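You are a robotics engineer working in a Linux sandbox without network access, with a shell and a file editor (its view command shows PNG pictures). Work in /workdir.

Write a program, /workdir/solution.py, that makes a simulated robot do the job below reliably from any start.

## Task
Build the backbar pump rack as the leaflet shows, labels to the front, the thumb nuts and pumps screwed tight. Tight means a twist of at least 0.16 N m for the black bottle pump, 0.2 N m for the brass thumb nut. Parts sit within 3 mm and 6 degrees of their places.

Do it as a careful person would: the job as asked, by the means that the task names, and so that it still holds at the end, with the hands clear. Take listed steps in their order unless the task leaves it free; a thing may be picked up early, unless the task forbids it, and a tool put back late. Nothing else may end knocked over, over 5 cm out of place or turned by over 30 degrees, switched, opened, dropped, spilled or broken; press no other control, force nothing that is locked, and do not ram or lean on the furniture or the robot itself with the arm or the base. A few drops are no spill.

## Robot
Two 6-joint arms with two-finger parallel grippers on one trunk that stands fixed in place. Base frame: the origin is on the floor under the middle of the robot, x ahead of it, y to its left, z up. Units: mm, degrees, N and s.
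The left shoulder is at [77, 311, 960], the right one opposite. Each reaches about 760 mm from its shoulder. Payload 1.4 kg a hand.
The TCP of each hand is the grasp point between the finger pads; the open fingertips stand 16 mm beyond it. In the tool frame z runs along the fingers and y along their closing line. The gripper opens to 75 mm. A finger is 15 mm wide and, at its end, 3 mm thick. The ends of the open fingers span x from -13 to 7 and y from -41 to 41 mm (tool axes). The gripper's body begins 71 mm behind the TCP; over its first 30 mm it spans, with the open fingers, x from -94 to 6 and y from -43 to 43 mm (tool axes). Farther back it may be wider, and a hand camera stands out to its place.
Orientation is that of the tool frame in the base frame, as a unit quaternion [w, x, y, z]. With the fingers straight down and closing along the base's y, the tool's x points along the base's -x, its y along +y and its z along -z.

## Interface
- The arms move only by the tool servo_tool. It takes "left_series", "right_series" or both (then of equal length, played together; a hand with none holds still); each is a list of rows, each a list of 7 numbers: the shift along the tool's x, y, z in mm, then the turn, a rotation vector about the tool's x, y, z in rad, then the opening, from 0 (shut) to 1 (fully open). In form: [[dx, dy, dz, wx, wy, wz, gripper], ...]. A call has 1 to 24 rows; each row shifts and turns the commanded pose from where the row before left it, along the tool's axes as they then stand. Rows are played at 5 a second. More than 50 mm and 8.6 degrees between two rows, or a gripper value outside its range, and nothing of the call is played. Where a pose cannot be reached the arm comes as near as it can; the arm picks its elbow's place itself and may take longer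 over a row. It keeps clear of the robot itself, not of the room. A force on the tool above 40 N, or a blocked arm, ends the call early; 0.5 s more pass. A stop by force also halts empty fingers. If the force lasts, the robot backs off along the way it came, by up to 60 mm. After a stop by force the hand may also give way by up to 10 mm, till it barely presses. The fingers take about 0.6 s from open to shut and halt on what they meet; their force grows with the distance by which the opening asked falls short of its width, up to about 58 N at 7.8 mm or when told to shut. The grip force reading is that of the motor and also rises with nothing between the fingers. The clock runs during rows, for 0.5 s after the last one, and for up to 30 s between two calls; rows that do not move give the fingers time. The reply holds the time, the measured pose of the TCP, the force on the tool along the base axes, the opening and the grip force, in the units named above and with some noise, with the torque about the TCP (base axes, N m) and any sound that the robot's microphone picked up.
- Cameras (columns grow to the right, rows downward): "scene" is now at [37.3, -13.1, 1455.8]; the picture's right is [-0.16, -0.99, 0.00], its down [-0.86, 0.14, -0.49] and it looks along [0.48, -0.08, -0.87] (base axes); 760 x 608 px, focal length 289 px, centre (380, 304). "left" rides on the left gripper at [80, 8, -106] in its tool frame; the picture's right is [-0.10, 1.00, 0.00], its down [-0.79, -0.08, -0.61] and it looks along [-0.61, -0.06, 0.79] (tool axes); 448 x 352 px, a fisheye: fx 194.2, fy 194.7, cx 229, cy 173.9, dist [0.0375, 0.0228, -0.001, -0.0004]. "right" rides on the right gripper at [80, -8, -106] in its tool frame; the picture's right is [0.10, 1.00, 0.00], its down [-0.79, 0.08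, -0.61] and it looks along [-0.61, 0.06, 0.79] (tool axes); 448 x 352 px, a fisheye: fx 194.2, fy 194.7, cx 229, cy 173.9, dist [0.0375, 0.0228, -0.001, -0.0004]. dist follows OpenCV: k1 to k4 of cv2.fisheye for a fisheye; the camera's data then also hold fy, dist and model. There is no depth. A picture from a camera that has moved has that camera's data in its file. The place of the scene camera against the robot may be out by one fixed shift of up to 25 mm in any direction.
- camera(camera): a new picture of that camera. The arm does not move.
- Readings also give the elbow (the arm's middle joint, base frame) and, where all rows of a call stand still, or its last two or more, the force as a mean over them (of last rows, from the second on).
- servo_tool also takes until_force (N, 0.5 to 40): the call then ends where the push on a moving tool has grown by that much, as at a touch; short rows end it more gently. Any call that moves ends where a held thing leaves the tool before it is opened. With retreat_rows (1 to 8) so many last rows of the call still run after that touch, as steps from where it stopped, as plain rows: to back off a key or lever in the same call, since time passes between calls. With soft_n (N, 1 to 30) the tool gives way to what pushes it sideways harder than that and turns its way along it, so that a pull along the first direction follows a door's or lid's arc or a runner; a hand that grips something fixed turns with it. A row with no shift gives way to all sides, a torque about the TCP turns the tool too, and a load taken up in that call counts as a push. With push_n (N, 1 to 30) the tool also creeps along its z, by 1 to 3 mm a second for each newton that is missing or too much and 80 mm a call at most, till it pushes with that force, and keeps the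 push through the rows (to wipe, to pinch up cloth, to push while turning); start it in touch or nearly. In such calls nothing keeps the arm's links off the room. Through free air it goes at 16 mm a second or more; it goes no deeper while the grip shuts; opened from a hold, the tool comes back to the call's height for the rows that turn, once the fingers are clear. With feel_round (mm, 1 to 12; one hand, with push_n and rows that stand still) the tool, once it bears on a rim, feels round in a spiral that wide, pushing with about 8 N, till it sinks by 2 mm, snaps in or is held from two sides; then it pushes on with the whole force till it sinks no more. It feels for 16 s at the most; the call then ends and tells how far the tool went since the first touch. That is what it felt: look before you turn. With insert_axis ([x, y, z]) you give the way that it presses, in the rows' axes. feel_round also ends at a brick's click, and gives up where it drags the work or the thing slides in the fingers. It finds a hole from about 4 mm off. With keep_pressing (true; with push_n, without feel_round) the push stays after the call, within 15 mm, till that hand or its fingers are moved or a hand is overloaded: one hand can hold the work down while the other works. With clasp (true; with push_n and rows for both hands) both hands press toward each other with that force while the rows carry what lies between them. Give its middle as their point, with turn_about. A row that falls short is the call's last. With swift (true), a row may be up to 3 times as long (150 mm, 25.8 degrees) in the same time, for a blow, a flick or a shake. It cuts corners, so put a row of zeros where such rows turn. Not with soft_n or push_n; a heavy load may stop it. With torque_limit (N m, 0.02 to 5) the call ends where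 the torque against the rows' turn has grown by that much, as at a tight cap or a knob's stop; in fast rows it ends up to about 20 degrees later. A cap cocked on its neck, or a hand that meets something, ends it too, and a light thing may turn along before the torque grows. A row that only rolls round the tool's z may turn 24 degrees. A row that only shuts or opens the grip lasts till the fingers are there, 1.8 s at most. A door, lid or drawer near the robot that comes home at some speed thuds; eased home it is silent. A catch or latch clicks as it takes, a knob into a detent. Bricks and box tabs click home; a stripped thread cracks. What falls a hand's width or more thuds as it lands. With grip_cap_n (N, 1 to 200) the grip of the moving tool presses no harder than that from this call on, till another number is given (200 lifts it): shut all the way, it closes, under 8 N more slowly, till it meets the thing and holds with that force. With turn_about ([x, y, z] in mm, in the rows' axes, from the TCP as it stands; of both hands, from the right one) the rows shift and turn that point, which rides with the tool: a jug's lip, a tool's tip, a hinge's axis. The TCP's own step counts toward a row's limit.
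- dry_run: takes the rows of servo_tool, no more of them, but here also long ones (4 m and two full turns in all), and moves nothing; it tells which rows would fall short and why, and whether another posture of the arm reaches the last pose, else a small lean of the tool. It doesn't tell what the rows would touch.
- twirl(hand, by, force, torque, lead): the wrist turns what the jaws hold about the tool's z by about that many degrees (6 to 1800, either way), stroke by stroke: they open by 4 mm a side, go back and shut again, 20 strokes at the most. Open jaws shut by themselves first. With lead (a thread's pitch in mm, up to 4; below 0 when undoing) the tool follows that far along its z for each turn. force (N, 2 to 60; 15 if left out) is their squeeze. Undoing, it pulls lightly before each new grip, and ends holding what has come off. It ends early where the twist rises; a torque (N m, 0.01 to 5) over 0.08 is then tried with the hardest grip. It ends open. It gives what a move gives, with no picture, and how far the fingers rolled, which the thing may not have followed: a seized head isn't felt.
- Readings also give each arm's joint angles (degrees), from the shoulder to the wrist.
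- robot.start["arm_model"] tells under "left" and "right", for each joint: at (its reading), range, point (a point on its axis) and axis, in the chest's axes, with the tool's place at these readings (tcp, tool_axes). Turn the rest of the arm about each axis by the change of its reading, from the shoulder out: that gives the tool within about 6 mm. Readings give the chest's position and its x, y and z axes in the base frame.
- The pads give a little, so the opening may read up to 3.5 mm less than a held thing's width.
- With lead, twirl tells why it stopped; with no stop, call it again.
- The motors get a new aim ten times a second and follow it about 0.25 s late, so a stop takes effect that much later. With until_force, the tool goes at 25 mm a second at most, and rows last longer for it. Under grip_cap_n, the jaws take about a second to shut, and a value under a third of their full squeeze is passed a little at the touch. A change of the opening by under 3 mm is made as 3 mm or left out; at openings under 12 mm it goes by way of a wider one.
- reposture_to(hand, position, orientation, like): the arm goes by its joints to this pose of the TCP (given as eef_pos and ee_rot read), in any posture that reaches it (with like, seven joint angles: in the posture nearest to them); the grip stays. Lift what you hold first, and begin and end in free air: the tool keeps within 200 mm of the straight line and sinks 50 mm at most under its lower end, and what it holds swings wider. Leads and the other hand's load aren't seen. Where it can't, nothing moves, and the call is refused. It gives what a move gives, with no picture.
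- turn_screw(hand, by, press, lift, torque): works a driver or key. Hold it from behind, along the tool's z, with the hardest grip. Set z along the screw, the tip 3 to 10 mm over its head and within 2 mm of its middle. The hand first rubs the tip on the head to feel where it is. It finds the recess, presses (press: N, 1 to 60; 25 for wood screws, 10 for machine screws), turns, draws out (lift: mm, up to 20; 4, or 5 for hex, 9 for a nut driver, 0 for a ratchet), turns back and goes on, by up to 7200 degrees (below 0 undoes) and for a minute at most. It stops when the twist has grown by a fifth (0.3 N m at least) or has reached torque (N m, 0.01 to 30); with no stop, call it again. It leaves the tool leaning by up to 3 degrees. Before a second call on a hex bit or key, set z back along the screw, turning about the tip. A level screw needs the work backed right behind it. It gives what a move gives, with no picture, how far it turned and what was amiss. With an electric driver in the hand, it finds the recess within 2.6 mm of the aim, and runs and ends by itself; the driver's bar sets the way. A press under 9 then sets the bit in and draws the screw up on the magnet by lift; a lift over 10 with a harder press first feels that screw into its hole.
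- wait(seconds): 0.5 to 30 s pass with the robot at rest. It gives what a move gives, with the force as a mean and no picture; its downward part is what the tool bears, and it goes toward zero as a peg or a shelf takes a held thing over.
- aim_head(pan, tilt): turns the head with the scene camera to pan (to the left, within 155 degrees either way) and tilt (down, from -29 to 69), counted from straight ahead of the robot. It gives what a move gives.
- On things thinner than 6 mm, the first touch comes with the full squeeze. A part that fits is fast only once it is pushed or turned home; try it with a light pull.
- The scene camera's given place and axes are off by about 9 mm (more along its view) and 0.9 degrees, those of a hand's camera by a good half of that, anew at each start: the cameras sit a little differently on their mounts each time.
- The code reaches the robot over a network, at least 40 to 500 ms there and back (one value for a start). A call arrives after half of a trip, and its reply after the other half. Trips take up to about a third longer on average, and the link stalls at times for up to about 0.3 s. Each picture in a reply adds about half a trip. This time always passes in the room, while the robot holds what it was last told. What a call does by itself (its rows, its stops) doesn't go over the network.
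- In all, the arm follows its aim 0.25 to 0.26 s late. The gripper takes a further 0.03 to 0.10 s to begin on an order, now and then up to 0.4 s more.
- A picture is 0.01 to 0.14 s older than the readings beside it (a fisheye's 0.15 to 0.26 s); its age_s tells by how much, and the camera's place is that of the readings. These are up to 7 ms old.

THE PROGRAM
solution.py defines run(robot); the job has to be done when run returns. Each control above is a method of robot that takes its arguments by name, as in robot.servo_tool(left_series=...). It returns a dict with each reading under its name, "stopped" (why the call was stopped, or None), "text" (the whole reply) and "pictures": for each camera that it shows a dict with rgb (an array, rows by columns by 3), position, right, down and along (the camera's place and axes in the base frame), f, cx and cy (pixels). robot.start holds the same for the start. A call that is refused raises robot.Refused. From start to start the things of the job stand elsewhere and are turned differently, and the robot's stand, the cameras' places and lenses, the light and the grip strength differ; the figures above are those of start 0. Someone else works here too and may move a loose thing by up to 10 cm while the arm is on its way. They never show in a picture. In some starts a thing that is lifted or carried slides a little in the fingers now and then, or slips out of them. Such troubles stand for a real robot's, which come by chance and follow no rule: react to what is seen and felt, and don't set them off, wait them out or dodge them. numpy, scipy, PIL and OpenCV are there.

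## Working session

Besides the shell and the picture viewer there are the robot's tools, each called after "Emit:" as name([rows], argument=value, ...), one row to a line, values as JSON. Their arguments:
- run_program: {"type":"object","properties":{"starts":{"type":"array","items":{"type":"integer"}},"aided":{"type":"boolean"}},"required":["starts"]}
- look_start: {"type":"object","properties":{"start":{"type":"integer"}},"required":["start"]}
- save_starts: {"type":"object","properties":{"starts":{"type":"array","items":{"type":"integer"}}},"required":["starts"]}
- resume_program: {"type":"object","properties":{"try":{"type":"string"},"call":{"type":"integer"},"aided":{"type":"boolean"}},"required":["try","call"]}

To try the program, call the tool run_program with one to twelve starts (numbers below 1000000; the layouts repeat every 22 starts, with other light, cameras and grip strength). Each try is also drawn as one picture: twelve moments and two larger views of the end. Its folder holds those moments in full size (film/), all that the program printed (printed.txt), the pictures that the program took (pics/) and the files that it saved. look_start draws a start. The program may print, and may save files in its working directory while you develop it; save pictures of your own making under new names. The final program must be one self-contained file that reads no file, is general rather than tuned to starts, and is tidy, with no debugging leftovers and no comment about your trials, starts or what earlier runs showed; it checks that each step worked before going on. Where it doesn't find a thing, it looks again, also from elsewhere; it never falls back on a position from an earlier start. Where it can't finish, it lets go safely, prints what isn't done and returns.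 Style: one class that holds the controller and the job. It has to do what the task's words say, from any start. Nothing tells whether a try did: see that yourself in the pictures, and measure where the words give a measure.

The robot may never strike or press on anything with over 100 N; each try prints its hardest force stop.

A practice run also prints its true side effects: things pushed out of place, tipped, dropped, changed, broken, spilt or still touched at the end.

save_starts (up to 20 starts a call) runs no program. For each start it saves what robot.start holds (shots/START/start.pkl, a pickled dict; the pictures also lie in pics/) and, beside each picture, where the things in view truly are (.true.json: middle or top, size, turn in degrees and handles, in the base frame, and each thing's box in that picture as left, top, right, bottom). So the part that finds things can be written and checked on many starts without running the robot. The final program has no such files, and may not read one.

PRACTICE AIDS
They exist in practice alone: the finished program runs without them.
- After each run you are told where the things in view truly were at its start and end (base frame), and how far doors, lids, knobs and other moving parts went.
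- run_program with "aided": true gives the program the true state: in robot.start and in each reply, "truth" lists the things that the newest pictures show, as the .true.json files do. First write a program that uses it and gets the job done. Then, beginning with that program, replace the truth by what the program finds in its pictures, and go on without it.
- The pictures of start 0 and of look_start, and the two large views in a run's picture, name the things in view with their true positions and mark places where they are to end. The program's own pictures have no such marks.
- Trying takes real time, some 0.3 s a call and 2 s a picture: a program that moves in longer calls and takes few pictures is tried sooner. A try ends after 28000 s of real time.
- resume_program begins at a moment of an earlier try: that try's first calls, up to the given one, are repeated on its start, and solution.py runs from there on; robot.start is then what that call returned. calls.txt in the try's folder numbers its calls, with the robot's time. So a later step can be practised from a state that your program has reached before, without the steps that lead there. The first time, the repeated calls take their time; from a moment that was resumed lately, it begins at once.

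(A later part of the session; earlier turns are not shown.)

```bash
cd /workdir; cat src/40_fitting.py src/45_grips.py
```

```text
# ------------------------------------------------------------------ fitting shapes to pictures

BLOOM = 0.58  # pixels by which a bright face eats into a black one


def ramp(value, start, end):
    return np.clip((value - start) / (end - start), 0, 1)


def likeness(rgb, colour):
    """How well pixels go with a colour, from 0 to 1."""
    red, green, blue = np.moveaxis(np.log(rgb.astype(np.float32) + 6), -1, 0)
    warm, cool = red - green, blue - green
    if colour == "purple":
        return ramp(cool, -0.05, 0.25) * ramp(warm, 0.08, 0.22)
    if colour == "green":
        return ramp(warm, 0.0, -0.25) * ramp(cool, -0.1, -0.25)
    if colour == "orange":
        return ramp(warm - cool, 0.72, 1.0) * ramp(warm, 0.27, 0.35)
    if colour == "brass":
        return np.maximum(ramp(cool + 1.5 * warm, -0.1, -0.3) * ramp(warm, -0.15, -0.05), 0.5 * ramp(green, 5.4, 5.5))
    if colour == "wood":
        return ramp(warm - cool, 0.25, 0.45)
    grey = ramp(np.hypot(warm, cool), 0.3, 0.17)
    if colour == "black":
        return ramp(green, 4.9, 4.4) * np.maximum(grey, ramp(green, 4.1, 3.6))
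    return grey * (ramp(green, 4.3, 4.9) if colour == "white" else ramp(green, 3.7, 4.2))


def hidden(points, eye, planes, own=False):
    """Whether solids lie between points and the eye; own solids don't hide what lies in them."""
    if not len(planes) or not len(points):
        return np.zeros(len(points), bool)
    flat = planes.reshape(-1, 4).astype(np.float32)
    outside = points.astype(np.float32) @ flat[:, :3].T - flat[:, 3]
    rate = unit(eye - points).astype(np.float32) @ flat[:, :3].T
    meet = (-outside / np.where(np.abs(rate) < 1e-6, 1e-6, rate)).reshape(len(points), *planes.shape[:2])
    entering = (rate <= -1e-6).reshape(meet.shape)
    enter, leave = np.where(entering, meet, -1e6).max(2), np.where(entering, 1e6, meet).min(2)
    distance = np.linalg.norm(eye - points, axis=1, keepdims=True)
    return np.any((enter < leave) & ((enter if own else leave) > 0.8) & (enter < distance) & (leave < distance), 1)


def contour(part, view, blockers):
    """The part's edges that the view should show: points, pixels, outward pixel normals, pixels per mm."""
    samples, eye = part.shape.samples, view.pose[:3, 3]
    direction, face, other = (samples[:, i:i + 3] @ part.pose[:3, :3].T for i in (3, 6, 9))
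    axis, radius = apply(part.pose, samples[:, :3]), samples[:, 12]
    out = unit(np.cross(direction, eye - axis))
    out *= np.where(np.sum(out * (face * (radius[:, None] >= 0) + other), 1, keepdims=True) < 0, -1, 1)
    facing = [np.sum(f * unit(eye - axis - radius[:, None] * f), 1) for f in (face, other)]
    shows = np.select([radius > 0, radius < 0], [facing[0] * facing[1] <= 0, facing[0] > 0.25], np.maximum(*facing) > 0.05)
    slope = np.clip(radius / np.linalg.norm(np.cross(direction, eye - axis), axis=1), 0, 0.9)[:, None]
    toward = unit(eye - axis - direction * np.sum(direction * (eye - axis), 1, keepdims=True))
    points = axis + radius[:, None] * (out * np.sqrt(1 - slope ** 2) + toward * slope)
    pixels = view.project(points)
    index = np.flatnonzero(shows & view.inside(pixels))
    index = index[~hidden(points[index], eye, part.planes(-0.3), own=True)]
    others = [b.planes(-0.3) for b in blockers if b is not part] + [view.blind]
    index = index[~hidden(points[index], eye, np.concatenate(others))]
    points, pixels = points[index], pixels[index]
    motion = np.stack([view.project(points + 0.05 * e) - pixels for e in np.eye(3)], -1) / 0.05
    along = np.einsum("nij,nj->ni", motion, direction[index])
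    normal = unit(along[:, ::-1] * [1, -1])
    gain = np.einsum("ni,nij->nj", normal, motion)
    sign = np.where(np.sum(gain * out[index], 1, keepdims=True) < 0, -1, 1)
    return index, points, pixels, normal * sign, gain * sign


def edge_strength(view, pixels, normal, reach, colour):
    """How much of an edge there is at half-pixel steps across each sample."""
    steps = np.arange(-2 * reach - 4, 2 * reach + 5)[None, :, None] / 2
    across = (pixels[:, None] + steps * normal[:, None]).astype(np.float32)
    along = (normal[:, None, ::-1] * [1, -1]).astype(np.float32)
    rgb = view.rgb.astype(np.float32)
    profile = sum(cv2.remap(rgb, across + k * along, None, cv2.INTER_CUBIC, borderMode=cv2.BORDER_REPLICATE)
                  for k in (-1.1, 0, 1.1)).clip(0) / 3
    slope = 2 * np.sqrt(np.mean(ndimage.gaussian_filter1d(profile, 1.1, axis=1, order=1) ** 2, 2))[:, 4:-4]
    peak = np.ones(slope.shape, bool)
    peak[:, [0, -1]] = False
    peak[:, 1:-1] = (slope[:, 1:-1] >= slope[:, :-2]) & (slope[:, 1:-1] > slope[:, 2:])
    before, after = np.roll(slope, 1, 1), np.roll(slope, -1, 1)
    place = steps[:, 4:-4, 0] + 0.25 * (before - after) / np.minimum(before + after - 2 * slope, -1e-6)
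    light = profile.mean(2) + 1
    place += BLOOM * (light[:, 7:-1] - light[:, 1:-7]) / (light[:, 7:-1] + light[:, 1:-7])
    gate = likeness(profile, colour) if colour else np.ones(light.shape)
    gate = (0.15 + 0.85 * np.maximum(gate[:, 1:-7], gate[:, 2:-6])) * view.inside(across[:, 4:-4])
    return np.where(peak, place, 0), peak * gate * slope ** 2 / (slope ** 2 + 7 ** 2) * (slope > 2.5)


def fit(loose, parts, views, blockers=(), rounds=3):
    """Moves what is loose till the parts' edges lie on those in the views.

    loose lists groups as (parts or views, the frame they move in, spread of that twist).
    Gives for each part the share and the number of its samples that were found, and the twists' doubt.
    """
    spread = np.concatenate([group[2] for group in loose]) + 1e-4
    state, random = np.zeros(len(spread)), np.random.default_rng(0)
    for stage in range(rounds):
        sights = [(part, view, *contour(part, view, list(parts) + list(blockers))) for part in parts for view in views]
        sights = [s for s in sights if len(s[2])]
        if not sights:
            return np.zeros(len(parts)), np.zeros(len(parts)), spread
        slope = np.concatenate([np.hstack([
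            (any(part is m for m in members) - any(view is m for m in members))
            * np.c_[gain @ frame[:3, :3], np.radians(np.cross(points - frame[:3, 3], gain)) @ frame[:3, :3]]
            for members, frame, _ in loose]) for part, view, _, points, _, _, gain in sights])
        width = np.percentile(np.linalg.norm(slope * spread, axis=1), 80) if stage == 0 else 0
        reach = int(np.clip(2.5 * width + 3, 3 if stage > 1 else 5, 40))
        place, strength = map(np.concatenate, zip(*[
            edge_strength(view, pixels, normal, reach, part.shape.colour) for part, view, _, _, pixels, normal, _ in sights]))
        step = search(slope, strength, spread, width, random) if width > 0.8 else np.zeros(len(spread))
        for blur in (1.2, 1.0, 0.8, 0.6, 0.5, 0.5):
            miss = place - (slope @ step)[:, None]
            belief = strength * np.exp(-0.5 * (miss / blur) ** 2)
            best = belief.argmax(1)[:, None]
            weight, miss = (np.take_along_axis(a, best, 1)[:, 0] for a in (belief, miss))
            normal = slope.T @ (weight[:, None] * slope) + np.diag(spread ** -2)
            step += np.linalg.solve(normal, slope.T @ (weight * miss) - (state + step) / spread ** 2)
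        state += step
        for (members, frame, _), twist in zip(loose, step.reshape(-1, 6)):
            for member in members:
                member.pose = frame @ from_twist(twist) @ inverse(frame) @ member.pose
    owner = np.concatenate([np.full(len(s[2]), [p is s[0] for p in parts].index(True)) for s in sights])
    found = np.bincount(owner, (strength * (np.abs(place - (slope @ step)[:, None]) < 0.9)).max(1), len(parts))
    return found / np.maximum(np.bincount(owner, minlength=len(parts)), 1), found, np.sqrt(np.diag(np.linalg.inv(normal)))


def search(slope, strength, spread, width, random):
    """The step that puts most samples on edges, by drawing ever closer round the best so far."""
    rows = random.permutation(len(slope))[:400]
    slope, strength, middle = slope[rows], strength[rows], strength.shape[1] // 2
    steps, scale = random.normal(size=(1500, len(spread))) * spread, 1.0
    while True:
        blur = max(0.7, 0.3 * width * scale)
        table = strength.copy()
        for k in range(1, int(5 * blur)):
            near = strength[:, k:], strength[:, :-k]
            for into, source in zip((table[:, :-k], table[:, k:]), near):
                np.maximum(into, source * np.exp(-0.125 * (k / blur) ** 2), out=into)
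        table[:, [0, -1]] = table.mean(1, keepdims=True)
        column = np.clip(np.rint(2 * steps @ slope.T).astype(int) + middle, 0, 2 * middle)
        score = table[np.arange(len(rows)), column].sum(1) - np.sum((steps / spread) ** 2, 1) * len(rows) / 400
        best = steps[np.argsort(-score)[:25]]
        if width * scale < 0.5:
            return best[0]
        scale *= 0.55
        steps = np.r_[best, np.repeat(best, 24, 0) + random.normal(size=(600, len(spread))) * spread * scale * 0.5]


def tint(points, views, colour, blockers):
    """How well each point goes with a colour, over the views that show it, and how much was seen of it."""
    planes = [b.planes(-0.5) for b in blockers]
    total, weights = np.zeros((2, len(points)))
    for view in views:
        pixels, eye = view.project(points), view.pose[:3, 3]
        seen = np.flatnonzero(view.inside(pixels))
        seen = seen[~hidden(points[seen], eye, np.concatenate(planes + [view.blind]))]
        column, row = np.rint(pixels[seen]).astype(int).T
        weight = 1e5 / np.sum((points[seen] - eye) ** 2, 1)
        total[seen] += weight * likeness(view.rgb[row, column], colour)
        weights[seen] += weight
    return total / (weights + 0.01), weights


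def grid(*axes):
    return np.array(list(itertools.product(*map(np.atleast_1d, axes))), float)


@functools.cache
def template(shape):
    """Points within a shape, and points in a band round it, by which to know it from above."""
    if shape is SHAPES["rack"]:
        along, across = np.linspace(-128, 128, 14), np.linspace(-68, 68, 7)
        return grid(across, along, 8), np.r_[grid(across, (-146, 146), 8), grid((-88, 110), along, 8)]
    if shape is SHAPES["leaflet"]:
        tip, heights = turn(1, LEAFLET_LEAN), (30, 90, 150, 280)
        return (apply(tip, grid(0, np.linspace(-198, 198, 9), heights)),
                apply(tip, np.r_[grid(0, (-224, 224), heights), grid(0, np.linspace(-198, 198, 6), 325)]))
    random = np.random.default_rng(0)
    bounds = shape.bounds[shape.bounds[:, 1, 2] > 1]
    low, high = bounds[:, 0].min(0), bounds[:, 1].max(0)
    flat = high[2] < 30
    points = random.uniform(low - [10, 10, 0], high + [10, 10, 0], (6000, 3))
    points[:, 2] = min(high[2], 12) - 1 if flat else np.clip(np.round(points[:, 2] / 15) * 15, 15, high[2] - 4)
    outside = (points @ shape.solids[..., :3].transpose(0, 2, 1) - shape.solids[:, None, :, 3]).max(2).min(0)
    within = np.all((points[:, :2] > low[:2]) & (points[:, :2] < high[:2]), 1)
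    return points[within if flat else outside < 0][:80], points[~within & (outside > 3)][:80]


def guesses(views, shape, height, known, middle, reach, yaws, count=4, cell=4):
    """The likeliest upright poses of a shape at a height, by its colour in what the known parts leave of the views."""
    inner, outer = (points + height * Z for points in template(shape))
    margin = int(np.linalg.norm(np.r_[inner, outer][:, :2], axis=1).max() / cell) + 2
    size = (2 * np.asarray(reach) / cell).astype(int) + 1
    xs, ys = (middle[i] - reach[i] + cell * np.arange(-margin, size[i] + margin) for i in (0, 1))
    masks = [(likeness(view.rgb, shape.colour), view.open_sight(known)) for view in views]

    @functools.cache
    def level(z):
        cells = np.stack(np.broadcast_arrays(xs[:, None], ys, z), -1).astype(np.float32)
        total, weights = 0.01, 0.1
        for view, (like, clear) in zip(views, masks):
            pixels = view.project(cells).astype(np.float32)
            weight = cv2.remap(clear, pixels, None, cv2.INTER_NEAREST) * 1e5 / np.sum((cells - view.pose[:3, 3]) ** 2, -1)
            total, weights = total + weight * cv2.remap(like, pixels, None, cv2.INTER_LINEAR), weights + weight
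        return (total / weights).astype(np.float32)

    def mean_at(points):
        cells = np.rint(points[:, :2] / cell).astype(int) + margin
        return sum(level(round(z))[i:i + size[0], j:j + size[1]] for (i, j), z in zip(cells, points[:, 2])) / len(points)

    score = np.array([mean_at(apply(turn(2, yaw), inner)) - mean_at(apply(turn(2, yaw), outer)) for yaw in yaws])
    found, apart = [], int(24 / cell)
    for _ in range(count):
        k, i, j = np.unravel_index(score.argmax(), score.shape)
        found.append((score[k, i, j], flat_pose(xs[i + margin], ys[j + margin], height, yaws[k])))
        score[:, max(i - apart, 0):i + apart + 1, max(j - apart, 0):j + apart + 1] = -1
    return found


# ------------------------------------------------------------------ how parts are handled

PAD = np.array([0, 0, 8.0])  # the middle of the fingers' pads; a tilted finger ends about 10 lower
TILTS, ROUND = np.arange(15, 86, 5.0), np.arange(-180, 180, 7.5)


class Handling:
    """The grips for a kind of part, and the heights by which it is taken and put.

    A hold is a point of the part for the middle of the pads, the azimuths of the tool, the part's width
    there and a penalty. lift takes the part clear of where it lies, depth is the way from the mouth of
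    its place to its seat, slack its room in that mouth, and play how much wider than it the fingers open.
    """

    def __init__(self, holds, lift, depth, slack, force, play=16, past=0.0, tail=0.0, torque=None):
        self.lift, self.depth, self.slack, self.force, self.play = lift, depth, slack, force, play
        self.tail, self.torque = tail, torque
        rows = np.array([(*point, azimuth, tilt, width, penalty)
                         for point, azimuths, width, penalty in holds for azimuth in azimuths for tilt in TILTS])
        x, y, z, azimuth, tilt, self.widths, penalty = rows.T
        self.grips = flat_pose(x, y, z, azimuth) @ shift(past) @ pointing(0, tilt) @ shift(*-PAD)
        self.penalties = penalty + np.abs(tilt - 42) / 15


HANDLING = {
    "bottle": Handling([((0, 0, 112), ROUND, 23, 0)], 30, BLOCK_TOP - BASE_TOP, 1.5, 45, play=22, past=4),
    "keeper": Handling([((0, y, 7.2), (-90, 90), 40, abs(y) / 25) for y in np.arange(-120, 121, 12)],
                       25, BASE_TOP + NECK_TOP - POST_TOP, 1.1, 50),
    "nut": Handling([((0, 0, 12.5), ROUND, 25.5, 0)], 25, STUD_TOP - POST_TOP - PLATE, 1.0, 20, torque=0.26),
    "pump": Handling([((0, 0, 13.2), ROUND, 32, 0)], TUBE + 12, BASE_TOP + NECK_TOP - COLLAR_SEAT, 1.5, 20,
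                     past=2, tail=TUBE, torque=0.22),
    "pan": Handling([((0, side * 98.5, 14.7), (0, 180), 2.5, 3) for side in (-1, 1)]
                    + [((side * 23.2, y, 14.7), (-90, 90), 2.5, abs(y) / 40) for side in (-1, 1) for y in (-60, -30, 0, 30, 60)]
                    + [((0, y, 14.7), (-90, 90), 49, abs(y) / 40 - 2) for y in (-70, -40, 0, 40, 70)], 25, 9, 1.7, 40, play=9),
    "grate": Handling([((0, 0, 22.5), ROUND, 12.4, 0)], 25, 13.6, 1.7, 40),
    "tag": Handling([((0, 0, 27), (0,), 50, 0), ((0, 0, 27), (-90, 90), 5, 0)], 25, RAIL_TOP - BASE_TOP, 0.8, 25, play=12),
}


def kind_of(name):
    return next(kind for kind in HANDLING if kind in name)
```

```bash
cd /workdir; cat src/50_control.py src/60_survey.py
```

```text
# ------------------------------------------------------------------ the robot

TABLE_HEIGHT = 740.0
PARKED = np.array([-60.0, 0, 88, 80, 90, 0])
STANDOFF = 45.0
# Where each hand takes its first pictures: bearing from the rack's, distance, height, azimuth, tilt, roll.
TOUR = ((45, 250, 270, -15, 5, 0), (38, 370, 270, -50, 35, 20), (28, 460, 280, -50, 50, -15),
        (12, 445, 300, 10, 55, 25), (5, 340, 270, 35, 20, -20), (-14, 330, 260, 35, 10, 25),
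        (-7, 490, 270, 55, 45, 0), (6, 510, 250, 0, 35, -25), (20, 330, 330, -20, 40, 0))


class Trouble(Exception):
    """A step that did not work; it may be tried again."""


class Friction:
    """Learns by how much an arm's joints trail their commands, and which way each last moved."""

    def __init__(self):
        self.band = np.c_[np.zeros(6), FRICTION]  # for each joint: middle and half width
        self.doubt = np.tile(np.diag([0.2, 0.12]) ** 2, (6, 1, 1))
        self.heading = np.zeros(6)

    def lead(self, heading):
        return self.band[:, 0] + heading * self.band[:, 1]

    def forget(self, angle):
        self.doubt[:, 0, 0] += np.square(angle)

    def learn(self, trailing, moving, noise):
        for j in np.flatnonzero(moving):
            slope = np.array([1, np.sign(self.heading[j])])
            gain = self.doubt[j] @ slope / (slope @ self.doubt[j] @ slope + noise ** 2)
            self.band[j] += gain * np.clip(trailing[j] - slope @ self.band[j], -1, 1)
            self.doubt[j] -= np.outer(gain, slope @ self.doubt[j])


class RackBuilder:
    """Poses are in the rack's frame, with z = 0 on the table, once the survey has found the rack."""

    def __init__(self, robot):
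        self.robot, self.reply = robot, robot.start
        self.aim = {hand: self.read_pose(hand) for hand in SIDE}
        self.opening = dict.fromkeys(SIDE, OPEN)
        self.base = {hand: shift(z=-TABLE_HEIGHT) for hand in SIDE}
        self.zeros = {hand: np.zeros(6) for hand in SIDE}
        self.mount = {hand: inverse(self.aim[hand]) @ View(robot.start["pictures"][hand]).pose for hand in SIDE}
        self.friction = {hand: Friction() for hand in SIDE}
        self.parts, self.held = {}, dict.fromkeys(SIDE)

    # -------------------------------------------------------------- where the hands are

    def read_pose(self, hand):
        pose = shift(*self.reply[f"{hand}_eef_pos"])
        pose[:3, :3] = Rotation.from_quat(self.reply[f"{hand}_ee_rot"], scalar_first=True).as_matrix()
        return pose

    def gap(self, hand):
        return self.reply[f"{hand}_opening"]

    def read_joints(self, hand):
        """The joint angles that agree best with the readings of both the joints and the pose."""
        joints, read = np.delete(self.reply[f"{hand}_joint angles"], 2), self.read_pose(hand)
        pose = forward(hand, joints)
        slope, miss = jacobian(hand, joints, pose[:3, 3]), np.r_[read[:3, 3] - pose[:3, 3], to_twist(read @ inverse(pose))[3:]]
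        return joints + np.linalg.solve(slope.T @ slope + np.eye(6), slope.T @ miss)

    def trailing(self, hand):
        return solve_arm(hand, self.aim[hand])[0] - self.read_joints(hand)

    def link_angles(self, hand):
        """Joint readings with bending and backlash added, but without the errors of the joints' zeros."""
        joints = self.read_joints(hand)
        return joints + sag(hand, joints) - BACKLASH * self.friction[hand].heading

    def joints(self, hand):
        return self.link_angles(hand) + self.zeros[hand]

    def tool(self, hand, joints=None):
        return self.base[hand] @ forward(hand, self.joints(hand) if joints is None else joints)

    def reach(self, hand, poses):
        """Joint angles for poses of the tool, and how much the arm has to spare there."""
        joints, spare = solve_arm(hand, inverse(self.base[hand]) @ poses)
        read = joints - self.zeros[hand]
        return joints, np.minimum(spare, 2 * np.minimum(read - JOINT_MIN, JOINT_MAX - read).min(-1))

    def look(self, hand):
        view = View(self.robot.camera(camera=hand)["pictures"][hand], hand)
        view.joints, view.opening, view.mount = self.link_angles(hand), self.gap(hand), self.mount[hand]
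        view.pose = self.tool(hand) @ view.mount
        return view

    # -------------------------------------------------------------- moving

    def play(self, hand, aims, openings=None, **options):
        """Sends commanded poses, one a row, with the opening in mm for each."""
        openings = np.broadcast_to(self.opening[hand] if openings is None else openings, len(aims))
        rows = []
        for aim, opening in zip(aims, openings):
            for pose in between(self.aim[hand], aim, 48, 8.3):
                twist = to_twist(inverse(self.aim[hand]) @ pose)
                rows.append(np.r_[twist[:3], np.radians(twist[3:]), np.clip(opening / OPEN, 0, 1)].tolist())
                self.aim[hand] = pose
        for i in range(0, len(rows), 24):
            self.reply = self.robot.servo_tool(**{f"{hand}_series": rows[i:i + 24]}, **options)
            self.opening[hand] = OPEN * rows[i:i + 24][-1][6]
            if self.reply["stopped"]:
                self.aim[hand] = self.read_pose(hand)
                raise Trouble(f"the {hand} arm stopped: {self.reply['stopped']}")

    def drive(self, hand, path, free=True, **options):
        """Takes the joints along a path of true angles, each led by its friction; free says that nothing is touched."""
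        friction, first, read = self.friction[hand], self.joints(hand), self.read_joints(hand)
        side = np.clip((self.trailing(hand) - friction.band[:, 0]) / friction.band[:, 1], -1, 1)
        heading, aims = friction.heading, []
        for joints, step in zip(path, np.diff(np.r_[[first], path], axis=0)):
            side, heading = (np.clip(state + step / 0.12, -1, 1) for state in (side, heading))
            aims.append(forward(hand, joints - self.zeros[hand] - sag(hand, joints) + BACKLASH * heading + friction.lead(side)))
        self.play(hand, aims, **options)
        moved, span = self.read_joints(hand) - read, np.ptp(np.r_[[first], path], axis=0)
        friction.heading = np.where(span > 1, heading, np.clip(friction.heading + moved / 0.15, -1, 1))
        friction.forget(0.05 + 0.004 * span.max())
        if free:
            moving = (np.abs(friction.heading) == 1) & (side * friction.heading > 0.9) & ((span > 1) | (np.abs(moved) > 0.15))
            friction.learn(self.trailing(hand), moving, 0.2)

    def follow(self, hand, poses, **options):
        joints, spare = self.reach(hand, np.asarray(poses))
        if spare.min() < -1:
            raise Trouble(f"the {hand} arm can't reach that far")
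        self.drive(hand, joints, **options)

    def resync(self, hand):
        """Makes the arm's command known again."""
        pose = forward(hand, self.read_joints(hand) + self.friction[hand].band[:, 0])
        quaternion = Rotation.from_matrix(pose[:3, :3]).as_quat(scalar_first=True)
        self.reply = self.robot.reposture_to(hand=hand, position=pose[:3, 3].tolist(), orientation=quaternion.tolist())
        self.aim[hand] = pose

    def glide(self, hand, goal, step=12, **options):
        self.follow(hand, between(self.tool(hand), goal, step, 6), **options)

    def swing(self, hand, joints):
        """Goes by the joints, through air that is known to be free."""
        start = self.joints(hand)
        count = int(np.abs(joints - start).max() / 4.5) + 2
        self.drive(hand, np.linspace(start, joints, count)[1:])

    def approach(self, hand, path, point):
        """Backs off and runs down a path with every joint on the move, which makes its end repeatable.

        The tool starts a little turned about a point (tool frame), by whatever keeps the slowest joint going.
        """
        fade = np.linspace(1, -0.4, len(path)).clip(0)
        twists = [shift(*point) @ np.array([from_twist(np.r_[0, 0, 0, share * (yaw * path[-1, 2, :3] + pitch * Y)]) for share in fade])
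                  @ shift(*-point) for yaw, pitch in itertools.product((0, -3, 3), (0, -1.2, 1.2))]
        joints = self.reach(hand, path @ np.array(twists))[0]
        pace = np.abs(joints[:, len(path) // 4] - joints[:, -len(path) // 3]) / [0.4, 0.7, 1, 1, 0.7, 1e-3]
        path = path @ twists[np.argmax(pace.min(1).clip(0, 1))]
        now = self.tool(hand)
        above = shift(z=max(0, apply(path[0], point)[2] - apply(now, point)[2])) @ now
        self.follow(hand, np.r_[between(now, above, 6, 6), between(above, path[0], 8, 7), path], free=False)

    def set_opening(self, hand, opening, **options):
        self.play(hand, [self.aim[hand]], opening, **options)

    # -------------------------------------------------------------- keeping clear

    def obstacles(self, hand, without=()):
        other = next(h for h in SIDE if h != hand)
        away = list(without) + [self.held[hand] and self.held[hand].name]
        return ([part for name, part in self.parts.items() if name not in away]
                + [Part("other hand", gripper_shape(round(self.gap(other)), 20), self.tool(other))])

    def riding(self, hand, opening=None):
        """The gripper and what it holds, in the tool's frame."""
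        opening = max(self.gap(hand), self.opening[hand]) if opening is None else opening
        return [Part("gripper", gripper_shape(round(opening), 4), np.eye(4))] + [p for p in [self.held[hand]] if p]

    def arm_gap(self, hand, joints, obstacles):
        """The gap between the obstacles and the forearm with the link that follows it."""
        elbow, knee, wrist = (apply(self.base[hand], frame[:3, 3]) for frame in links(hand, joints)[2:5])
        points = np.r_[np.linspace(elbow, knee, 6)[2:], np.linspace(knee, wrist, 3)[1:]]
        return depth_in(points, np.concatenate([p.planes() for p in obstacles])) - 42

    def detours(self, hand, pose):
        """Joint angles for the pose and for poses above it, drawn back toward the shoulder."""
        back = unit((apply(self.base[hand], shoulder(hand)) - pose[:3, 3]) * [1, 1, 0])
        found = [self.reach(hand, pose)[0]]
        for lift, pull in ((30, 0), (70, 0), (120, 0), (170, 0), (30, 50), (80, 60), (140, 60), (200, 70), (150, 140), (260, 150)):
            joints, spare = self.reach(hand, shift(*(lift * Z + pull * back)) @ pose @ turn(1, np.array([0, -8, -16])))
            found += list(joints[spare > 3][:1])
        return found

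    def travel(self, hand, goal):
        """Takes the hand to a pose by the shortest way found that keeps clear of everything."""
        moving, obstacles, start = self.riding(hand), self.obstacles(hand), self.tool(hand)
        ends = np.array([start, goal])
        room = clearance(moving, ends, obstacles)
        stops = self.detours(hand, start), self.detours(hand, goal)

        def length(a, b):
            return np.abs(b - a) @ [9, 8, 7, 3.5, 3, 2] / 1.8

        @functools.cache
        def leg(a, b):
            a, b = stops[a[0]][a[1]], stops[b[0]][b[1]]
            path = np.linspace(a, b, int(length(a, b) / 9) + 2)[1:]
            poses = self.tool(hand, path)
            apart = np.linalg.norm(poses[:, None, :3, 3] - ends[:, :3, 3], axis=2)
            gaps = clearance(moving, poses, obstacles)
            return path, gaps, np.min(gaps - np.minimum(18, np.min(room - 1.5 + 0.25 * apart, 1)))

        routes = sorted(itertools.product(range(len(stops[0])), range(len(stops[1]))), key=lambda r: sum(
            map(length, (stops[0][0], stops[0][r[0]], stops[1][r[1]]), (stops[0][r[0]], stops[1][r[1]], stops[1][0]))))
        best, margin = None, -12
        for i, j in routes:
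            legs = [((0, 0), (0, i)), ((1, j), (1, 0)), ((0, i), (1, j))]
            if all(leg(*pair)[2] > margin for pair in legs):
                best, margin = [leg(*legs[k]) for k in (0, 2, 1)], min(leg(*pair)[2] for pair in legs)
                if margin >= 0:
                    break
        if best is None or min(b[1].min() for b in best) < min(1, room.min() - 2):
            raise Trouble(f"no free way for the {hand} hand")
        path, gaps = (np.concatenate([b[k] for b in best]) for k in (0, 1))
        path, gaps = np.r_[[stops[0][0]], path], np.r_[room[0], gaps]
        strides = np.r_[0, np.maximum(length(path[:-1], path[1:]), 1e-3)]
        covered = np.cumsum(strides)
        speed = np.minimum(np.clip(1.6 * ndimage.minimum_filter1d(gaps, 3), 10, 40), 10 + np.minimum(covered, covered[-1] - covered))
        clock = np.cumsum(strides / speed)
        ticks = np.linspace(0, clock[-1], int(clock[-1]) + 2)[1:]
        self.drive(hand, np.transpose([np.interp(ticks, clock, column) for column in path.T]))

    def park(self, hand):
        self.travel(hand, self.tool(hand, PARKED))

    # -------------------------------------------------------------- calibration

    def camera_pose(self, hand, link_angles, errors):
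        seat = shift(*shoulder(hand)) @ from_twist(errors[12:]) @ shift(*-shoulder(hand))
        return self.base[hand] @ seat @ forward(hand, link_angles + errors[:6]) @ self.mount[hand] @ from_twist(errors[6:12])

    def find_mount(self, hand, views):
        """Seats the camera on its gripper by the outline of the fingers, which all views share."""
        steady = copy.copy(views[0])
        steady.rgb = np.percentile([view.rgb for view in views], 60, axis=0).astype(np.uint8)
        steady.pose, steady.mount = self.mount[hand], None
        fingers = Part("fingers", finger_outline(), np.eye(4))
        share = fit([([steady], shift(*steady.pose[:3, 3]), [5, 4, 5, 0.4, 0.4, 0.4])], [fingers], [steady])[0]
        if share[0] < 0.5:
            raise Trouble(f"the {hand} camera doesn't see its fingers")
        self.mount[hand] = steady.pose
        for view in views:
            view.pose, view.mount = self.tool(hand, view.joints) @ steady.pose, steady.pose

    def calibrate(self, views):
        """Finds the errors of the joints' zeros and of the seats from features that the pictures share."""
        features = [find_features(view, ndimage.binary_erosion(view.open_sight(), iterations=3)) for view in views]
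        matches = {(i, j): match_features(features[i][1], features[j][1])
                   for i, j in itertools.combinations(range(len(views)), 2)
                   if views[i].pose[:3, 2] @ views[j].pose[:3, 2] > 0.5}
        count, own = len(views), {"left": slice(0, 18), "right": slice(18, 36)}
        spread = np.r_[ERROR_SPREAD, ERROR_SPREAD, np.tile([0.3, 0.3, 0.3, 0.06, 0.06, 0.06], count)]
        state = np.zeros(len(spread))
        for tolerance in (0.12, 0.05, 0.015, 0.006):
            points, *sightings = landmarks(views, [f[0] for f in features], matches, tolerance)
            if len(points) < 100:
                raise Trouble("the hand cameras see too little to calibrate the arms")
            for _ in range(6):
                slope = np.c_[np.zeros((6 * count, 36)), np.eye(6 * count)]
                for i, view in enumerate(views):
                    first, *nudged = (self.camera_pose(view.hand, view.joints, state[own[view.hand]] + nudge)
                                      for nudge in np.r_[np.zeros((1, 18)), 0.01 * np.eye(18)])
                    slope[6 * i:6 * i + 6, own[view.hand]] = np.transpose([to_twist(inverse(first) @ p) for p in nudged]) / 0.01
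                normal, pull, follow, self.error = reduce_bundle(views, points, *sightings)
                step = np.linalg.solve(slope.T @ normal @ slope + np.diag(spread ** -2), slope.T @ pull - state / spread ** 2)
                state, points = state + step, follow(slope @ step)
                for view, twist in zip(views, state[36:].reshape(-1, 6)):
                    view.pose = self.camera_pose(view.hand, view.joints, state[own[view.hand]]) @ from_twist(twist)
        for hand in SIDE:
            errors = state[own[hand]]
            self.base[hand] = self.base[hand] @ shift(*shoulder(hand)) @ from_twist(errors[12:]) @ shift(*-shoulder(hand))
            self.zeros[hand], self.mount[hand] = errors[:6], self.mount[hand] @ from_twist(errors[6:12])
        self.state, self.points = state, len(points)

    def take_tour(self, hand):
        """Pictures of the table from high above it, in many postures."""
        middle = apply(self.base[hand], shoulder(hand)) * [1, 1, 0]
        toward, side, views = np.degrees(np.arctan2(-middle[1], -middle[0])), SIDE[hand], []
        for bearing, distance, height, azimuth, tilt, roll in TOUR:
            pose = shift(*middle) @ turn(2, toward + side * bearing) @ shift(distance, 0, height)
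            self.swing(hand, self.reach(hand, pose @ pointing(side * azimuth, tilt) @ turn(2, roll))[0])
            views.append(self.look(hand))
        self.swing(hand, PARKED)
        return views

    # -------------------------------------------------------------- finding things

    def reframe(self, pose, views):
        """Makes a pose the origin."""
        for hand in SIDE:
            self.base[hand] = inverse(pose) @ self.base[hand]
        for thing in list(views) + list(self.parts.values()):
            thing.pose = inverse(pose) @ thing.pose

    def others(self, *names):
        return [part for name, part in self.parts.items() if name not in names]

    def blockers(self, *names):
        """What may hide the named parts."""
        return self.others(*names) + [TABLE]

    def find(self, name, views, height=0.0, middle=(40, 0), reach=(280, 440), yaws=None):
        """Looks for a part that stands upright at a height, wherever no other part is."""
        shape, others = SHAPES[name.rstrip(" 123")], self.blockers(name)
        length, width = np.ptp(shape.skin, axis=0)[[1, 0]]
        yaws = np.arange(0, 180, 4 if length > 100 else 15 if length > 1.5 * width else 22.5) if yaws is None else yaws
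        known = [part for part in others if part.shape.colour]
        best, most = None, 0
        for score, pose in guesses(views, shape, height, known, middle, reach, yaws):
            part = Part(name, shape, pose)
            (share,), (count,), _ = fit([([part], pose, [3, 3, 1, 0, 0, 2 + 400 / length])], [part], views, others)
            core = apply(part.pose, template(shape)[0])
            free = all(depth_in(core, other.planes()) > -1 for other in known)
            if free and score > 0.08 and share > 0.18 and score * share > most:
                best, most = part, score * share
        if best is None:
            raise Trouble(f"the {name} is not in sight")
        self.parts[name] = best
        self.say("found", name, most, to_twist(best.pose))
        best.pose = flat_pose(*best.pose[:3, 3], wrap(yaw_of(best.pose), 180))
        if "bottle" in name or "pump" in name:
            self.find_turn(best, views, np.arange(0, 180 if "bottle" in name else 360, 22.5))
        return best

    def find_turn(self, part, views, turns):
        """Tries turns of a part about its axis, for its label or its nozzle, and keeps the best."""
        trials = [Part(part.name, part.shape, pose) for pose in part.pose @ turn(2, turns)]
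        spread, others = [1, 1, 0.5, 0, 0, turns[1] / 3], self.blockers(part.name)
        fits = [fit([([trial], trial.pose, spread)], [trial], views, others, 2) for trial in trials]
        score = [count[0] * share[0] for share, count, _ in fits]
        part.pose = trials[np.argmax(score)].pose

    def scene_view(self):
        view = View(self.robot.camera(camera="scene")["pictures"]["scene"])
        view.pose = self.base["left"] @ view.pose
        return view

    def set_support(self, name, carried, views):
        """Puts the stand or the holder under the row of three that it carries."""
        row = np.array([self.parts[n].pose[:2, 3] for n in carried])
        along = np.linalg.svd(row - row.mean(0))[2][0]
        pose = flat_pose(*row.mean(0), 0, wrap(np.degrees(np.arctan2(along[1], along[0])) - 90 * (name == "holder"), 180))
        self.parts[name] = Part(name, SHAPES[name], pose)

    def survey(self):
        for hand in SIDE:
            self.swing(hand, PARKED)
            self.resync(hand)
        scene = self.scene_view()
        score, pose = guesses([scene], SHAPES["rack"], 0, [], (500, 0), (300, 600), np.arange(-60, 61, 5), 1, 6)[0]
        self.reframe(pose, [])
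        tours = {hand: self.take_tour(hand) for hand in SIDE}
        for hand in SIDE:
            self.find_mount(hand, tours[hand])
        views = tours["left"] + tours["right"]
        self.calibrate(views)
        self.find_all(views)

    def find_all(self, views):
        rack = Part("rack", SHAPES["rack"], guesses(views, SHAPES["rack"], 0, [], (0, 0), (70, 70), np.arange(-12, 13, 2), 1)[0][1])
        for spread in ([5, 5, 7, 0.5, 0.7, 1.5], [1, 1, 1, 0.5, 0.5, 0.5]):
            share = fit([([rack], rack.pose, spread)], [rack], views)[0][0]
        self.say("rack", share)
        if share < 0.4:
            raise Trouble("the rack is not in sight")
        self.parts = {"rack": rack}
        self.reframe(rack.pose, views)
        self.find("leaflet", views, 0, (150, 0), (60, 120), np.arange(-12, 13, 3))
        pumps, tags = [f"pump {n}" for n in (1, 2, 3)], [f"{colour} tag" for colour in COLOURS]
        for name in pumps:
            self.find(name, views, STAND_TOP, yaws=np.arange(0, 360, 45))
        self.set_support("stand", pumps, views)
        for colour in COLOURS:
            self.find(f"{colour} bottle", views, yaws=np.arange(0, 90, 22.5))
        keeper = self.find("keeper", views, REST_TOP)
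        self.parts["rest"] = Part("rest", SHAPES["rest"], keeper.pose @ shift(z=-REST_TOP))
        for name in ("pan", "grate"):
            self.find(name, views)
        for name in tags:
            self.find(name, views, HOLDER_FLOOR)
        self.set_support("holder", tags, views)
        holder = self.parts["holder"]
        fit([([holder], holder.pose, [2, 2, 0.5, 0, 0, 1.5])], [holder], views, self.blockers("holder"))
        for name in tags:
            slot = np.round(apply(inverse(holder.pose), self.parts[name].pose[:3, 3])[1] / PITCH)
            self.parts[name].pose = holder.pose @ shift(0, slot * PITCH, HOLDER_FLOOR)
        for name in ("nut 1", "nut 2"):
            self.find(name, views, yaws=[0])
        for name, part in self.parts.items():
            if name not in ("rest", "rack", *tags):
                fit([([part], part.pose, [1.5, 1.5, 1, 0, 0, 2])], [part], views, self.blockers(name))

    def say(self, *words):
        pass
```

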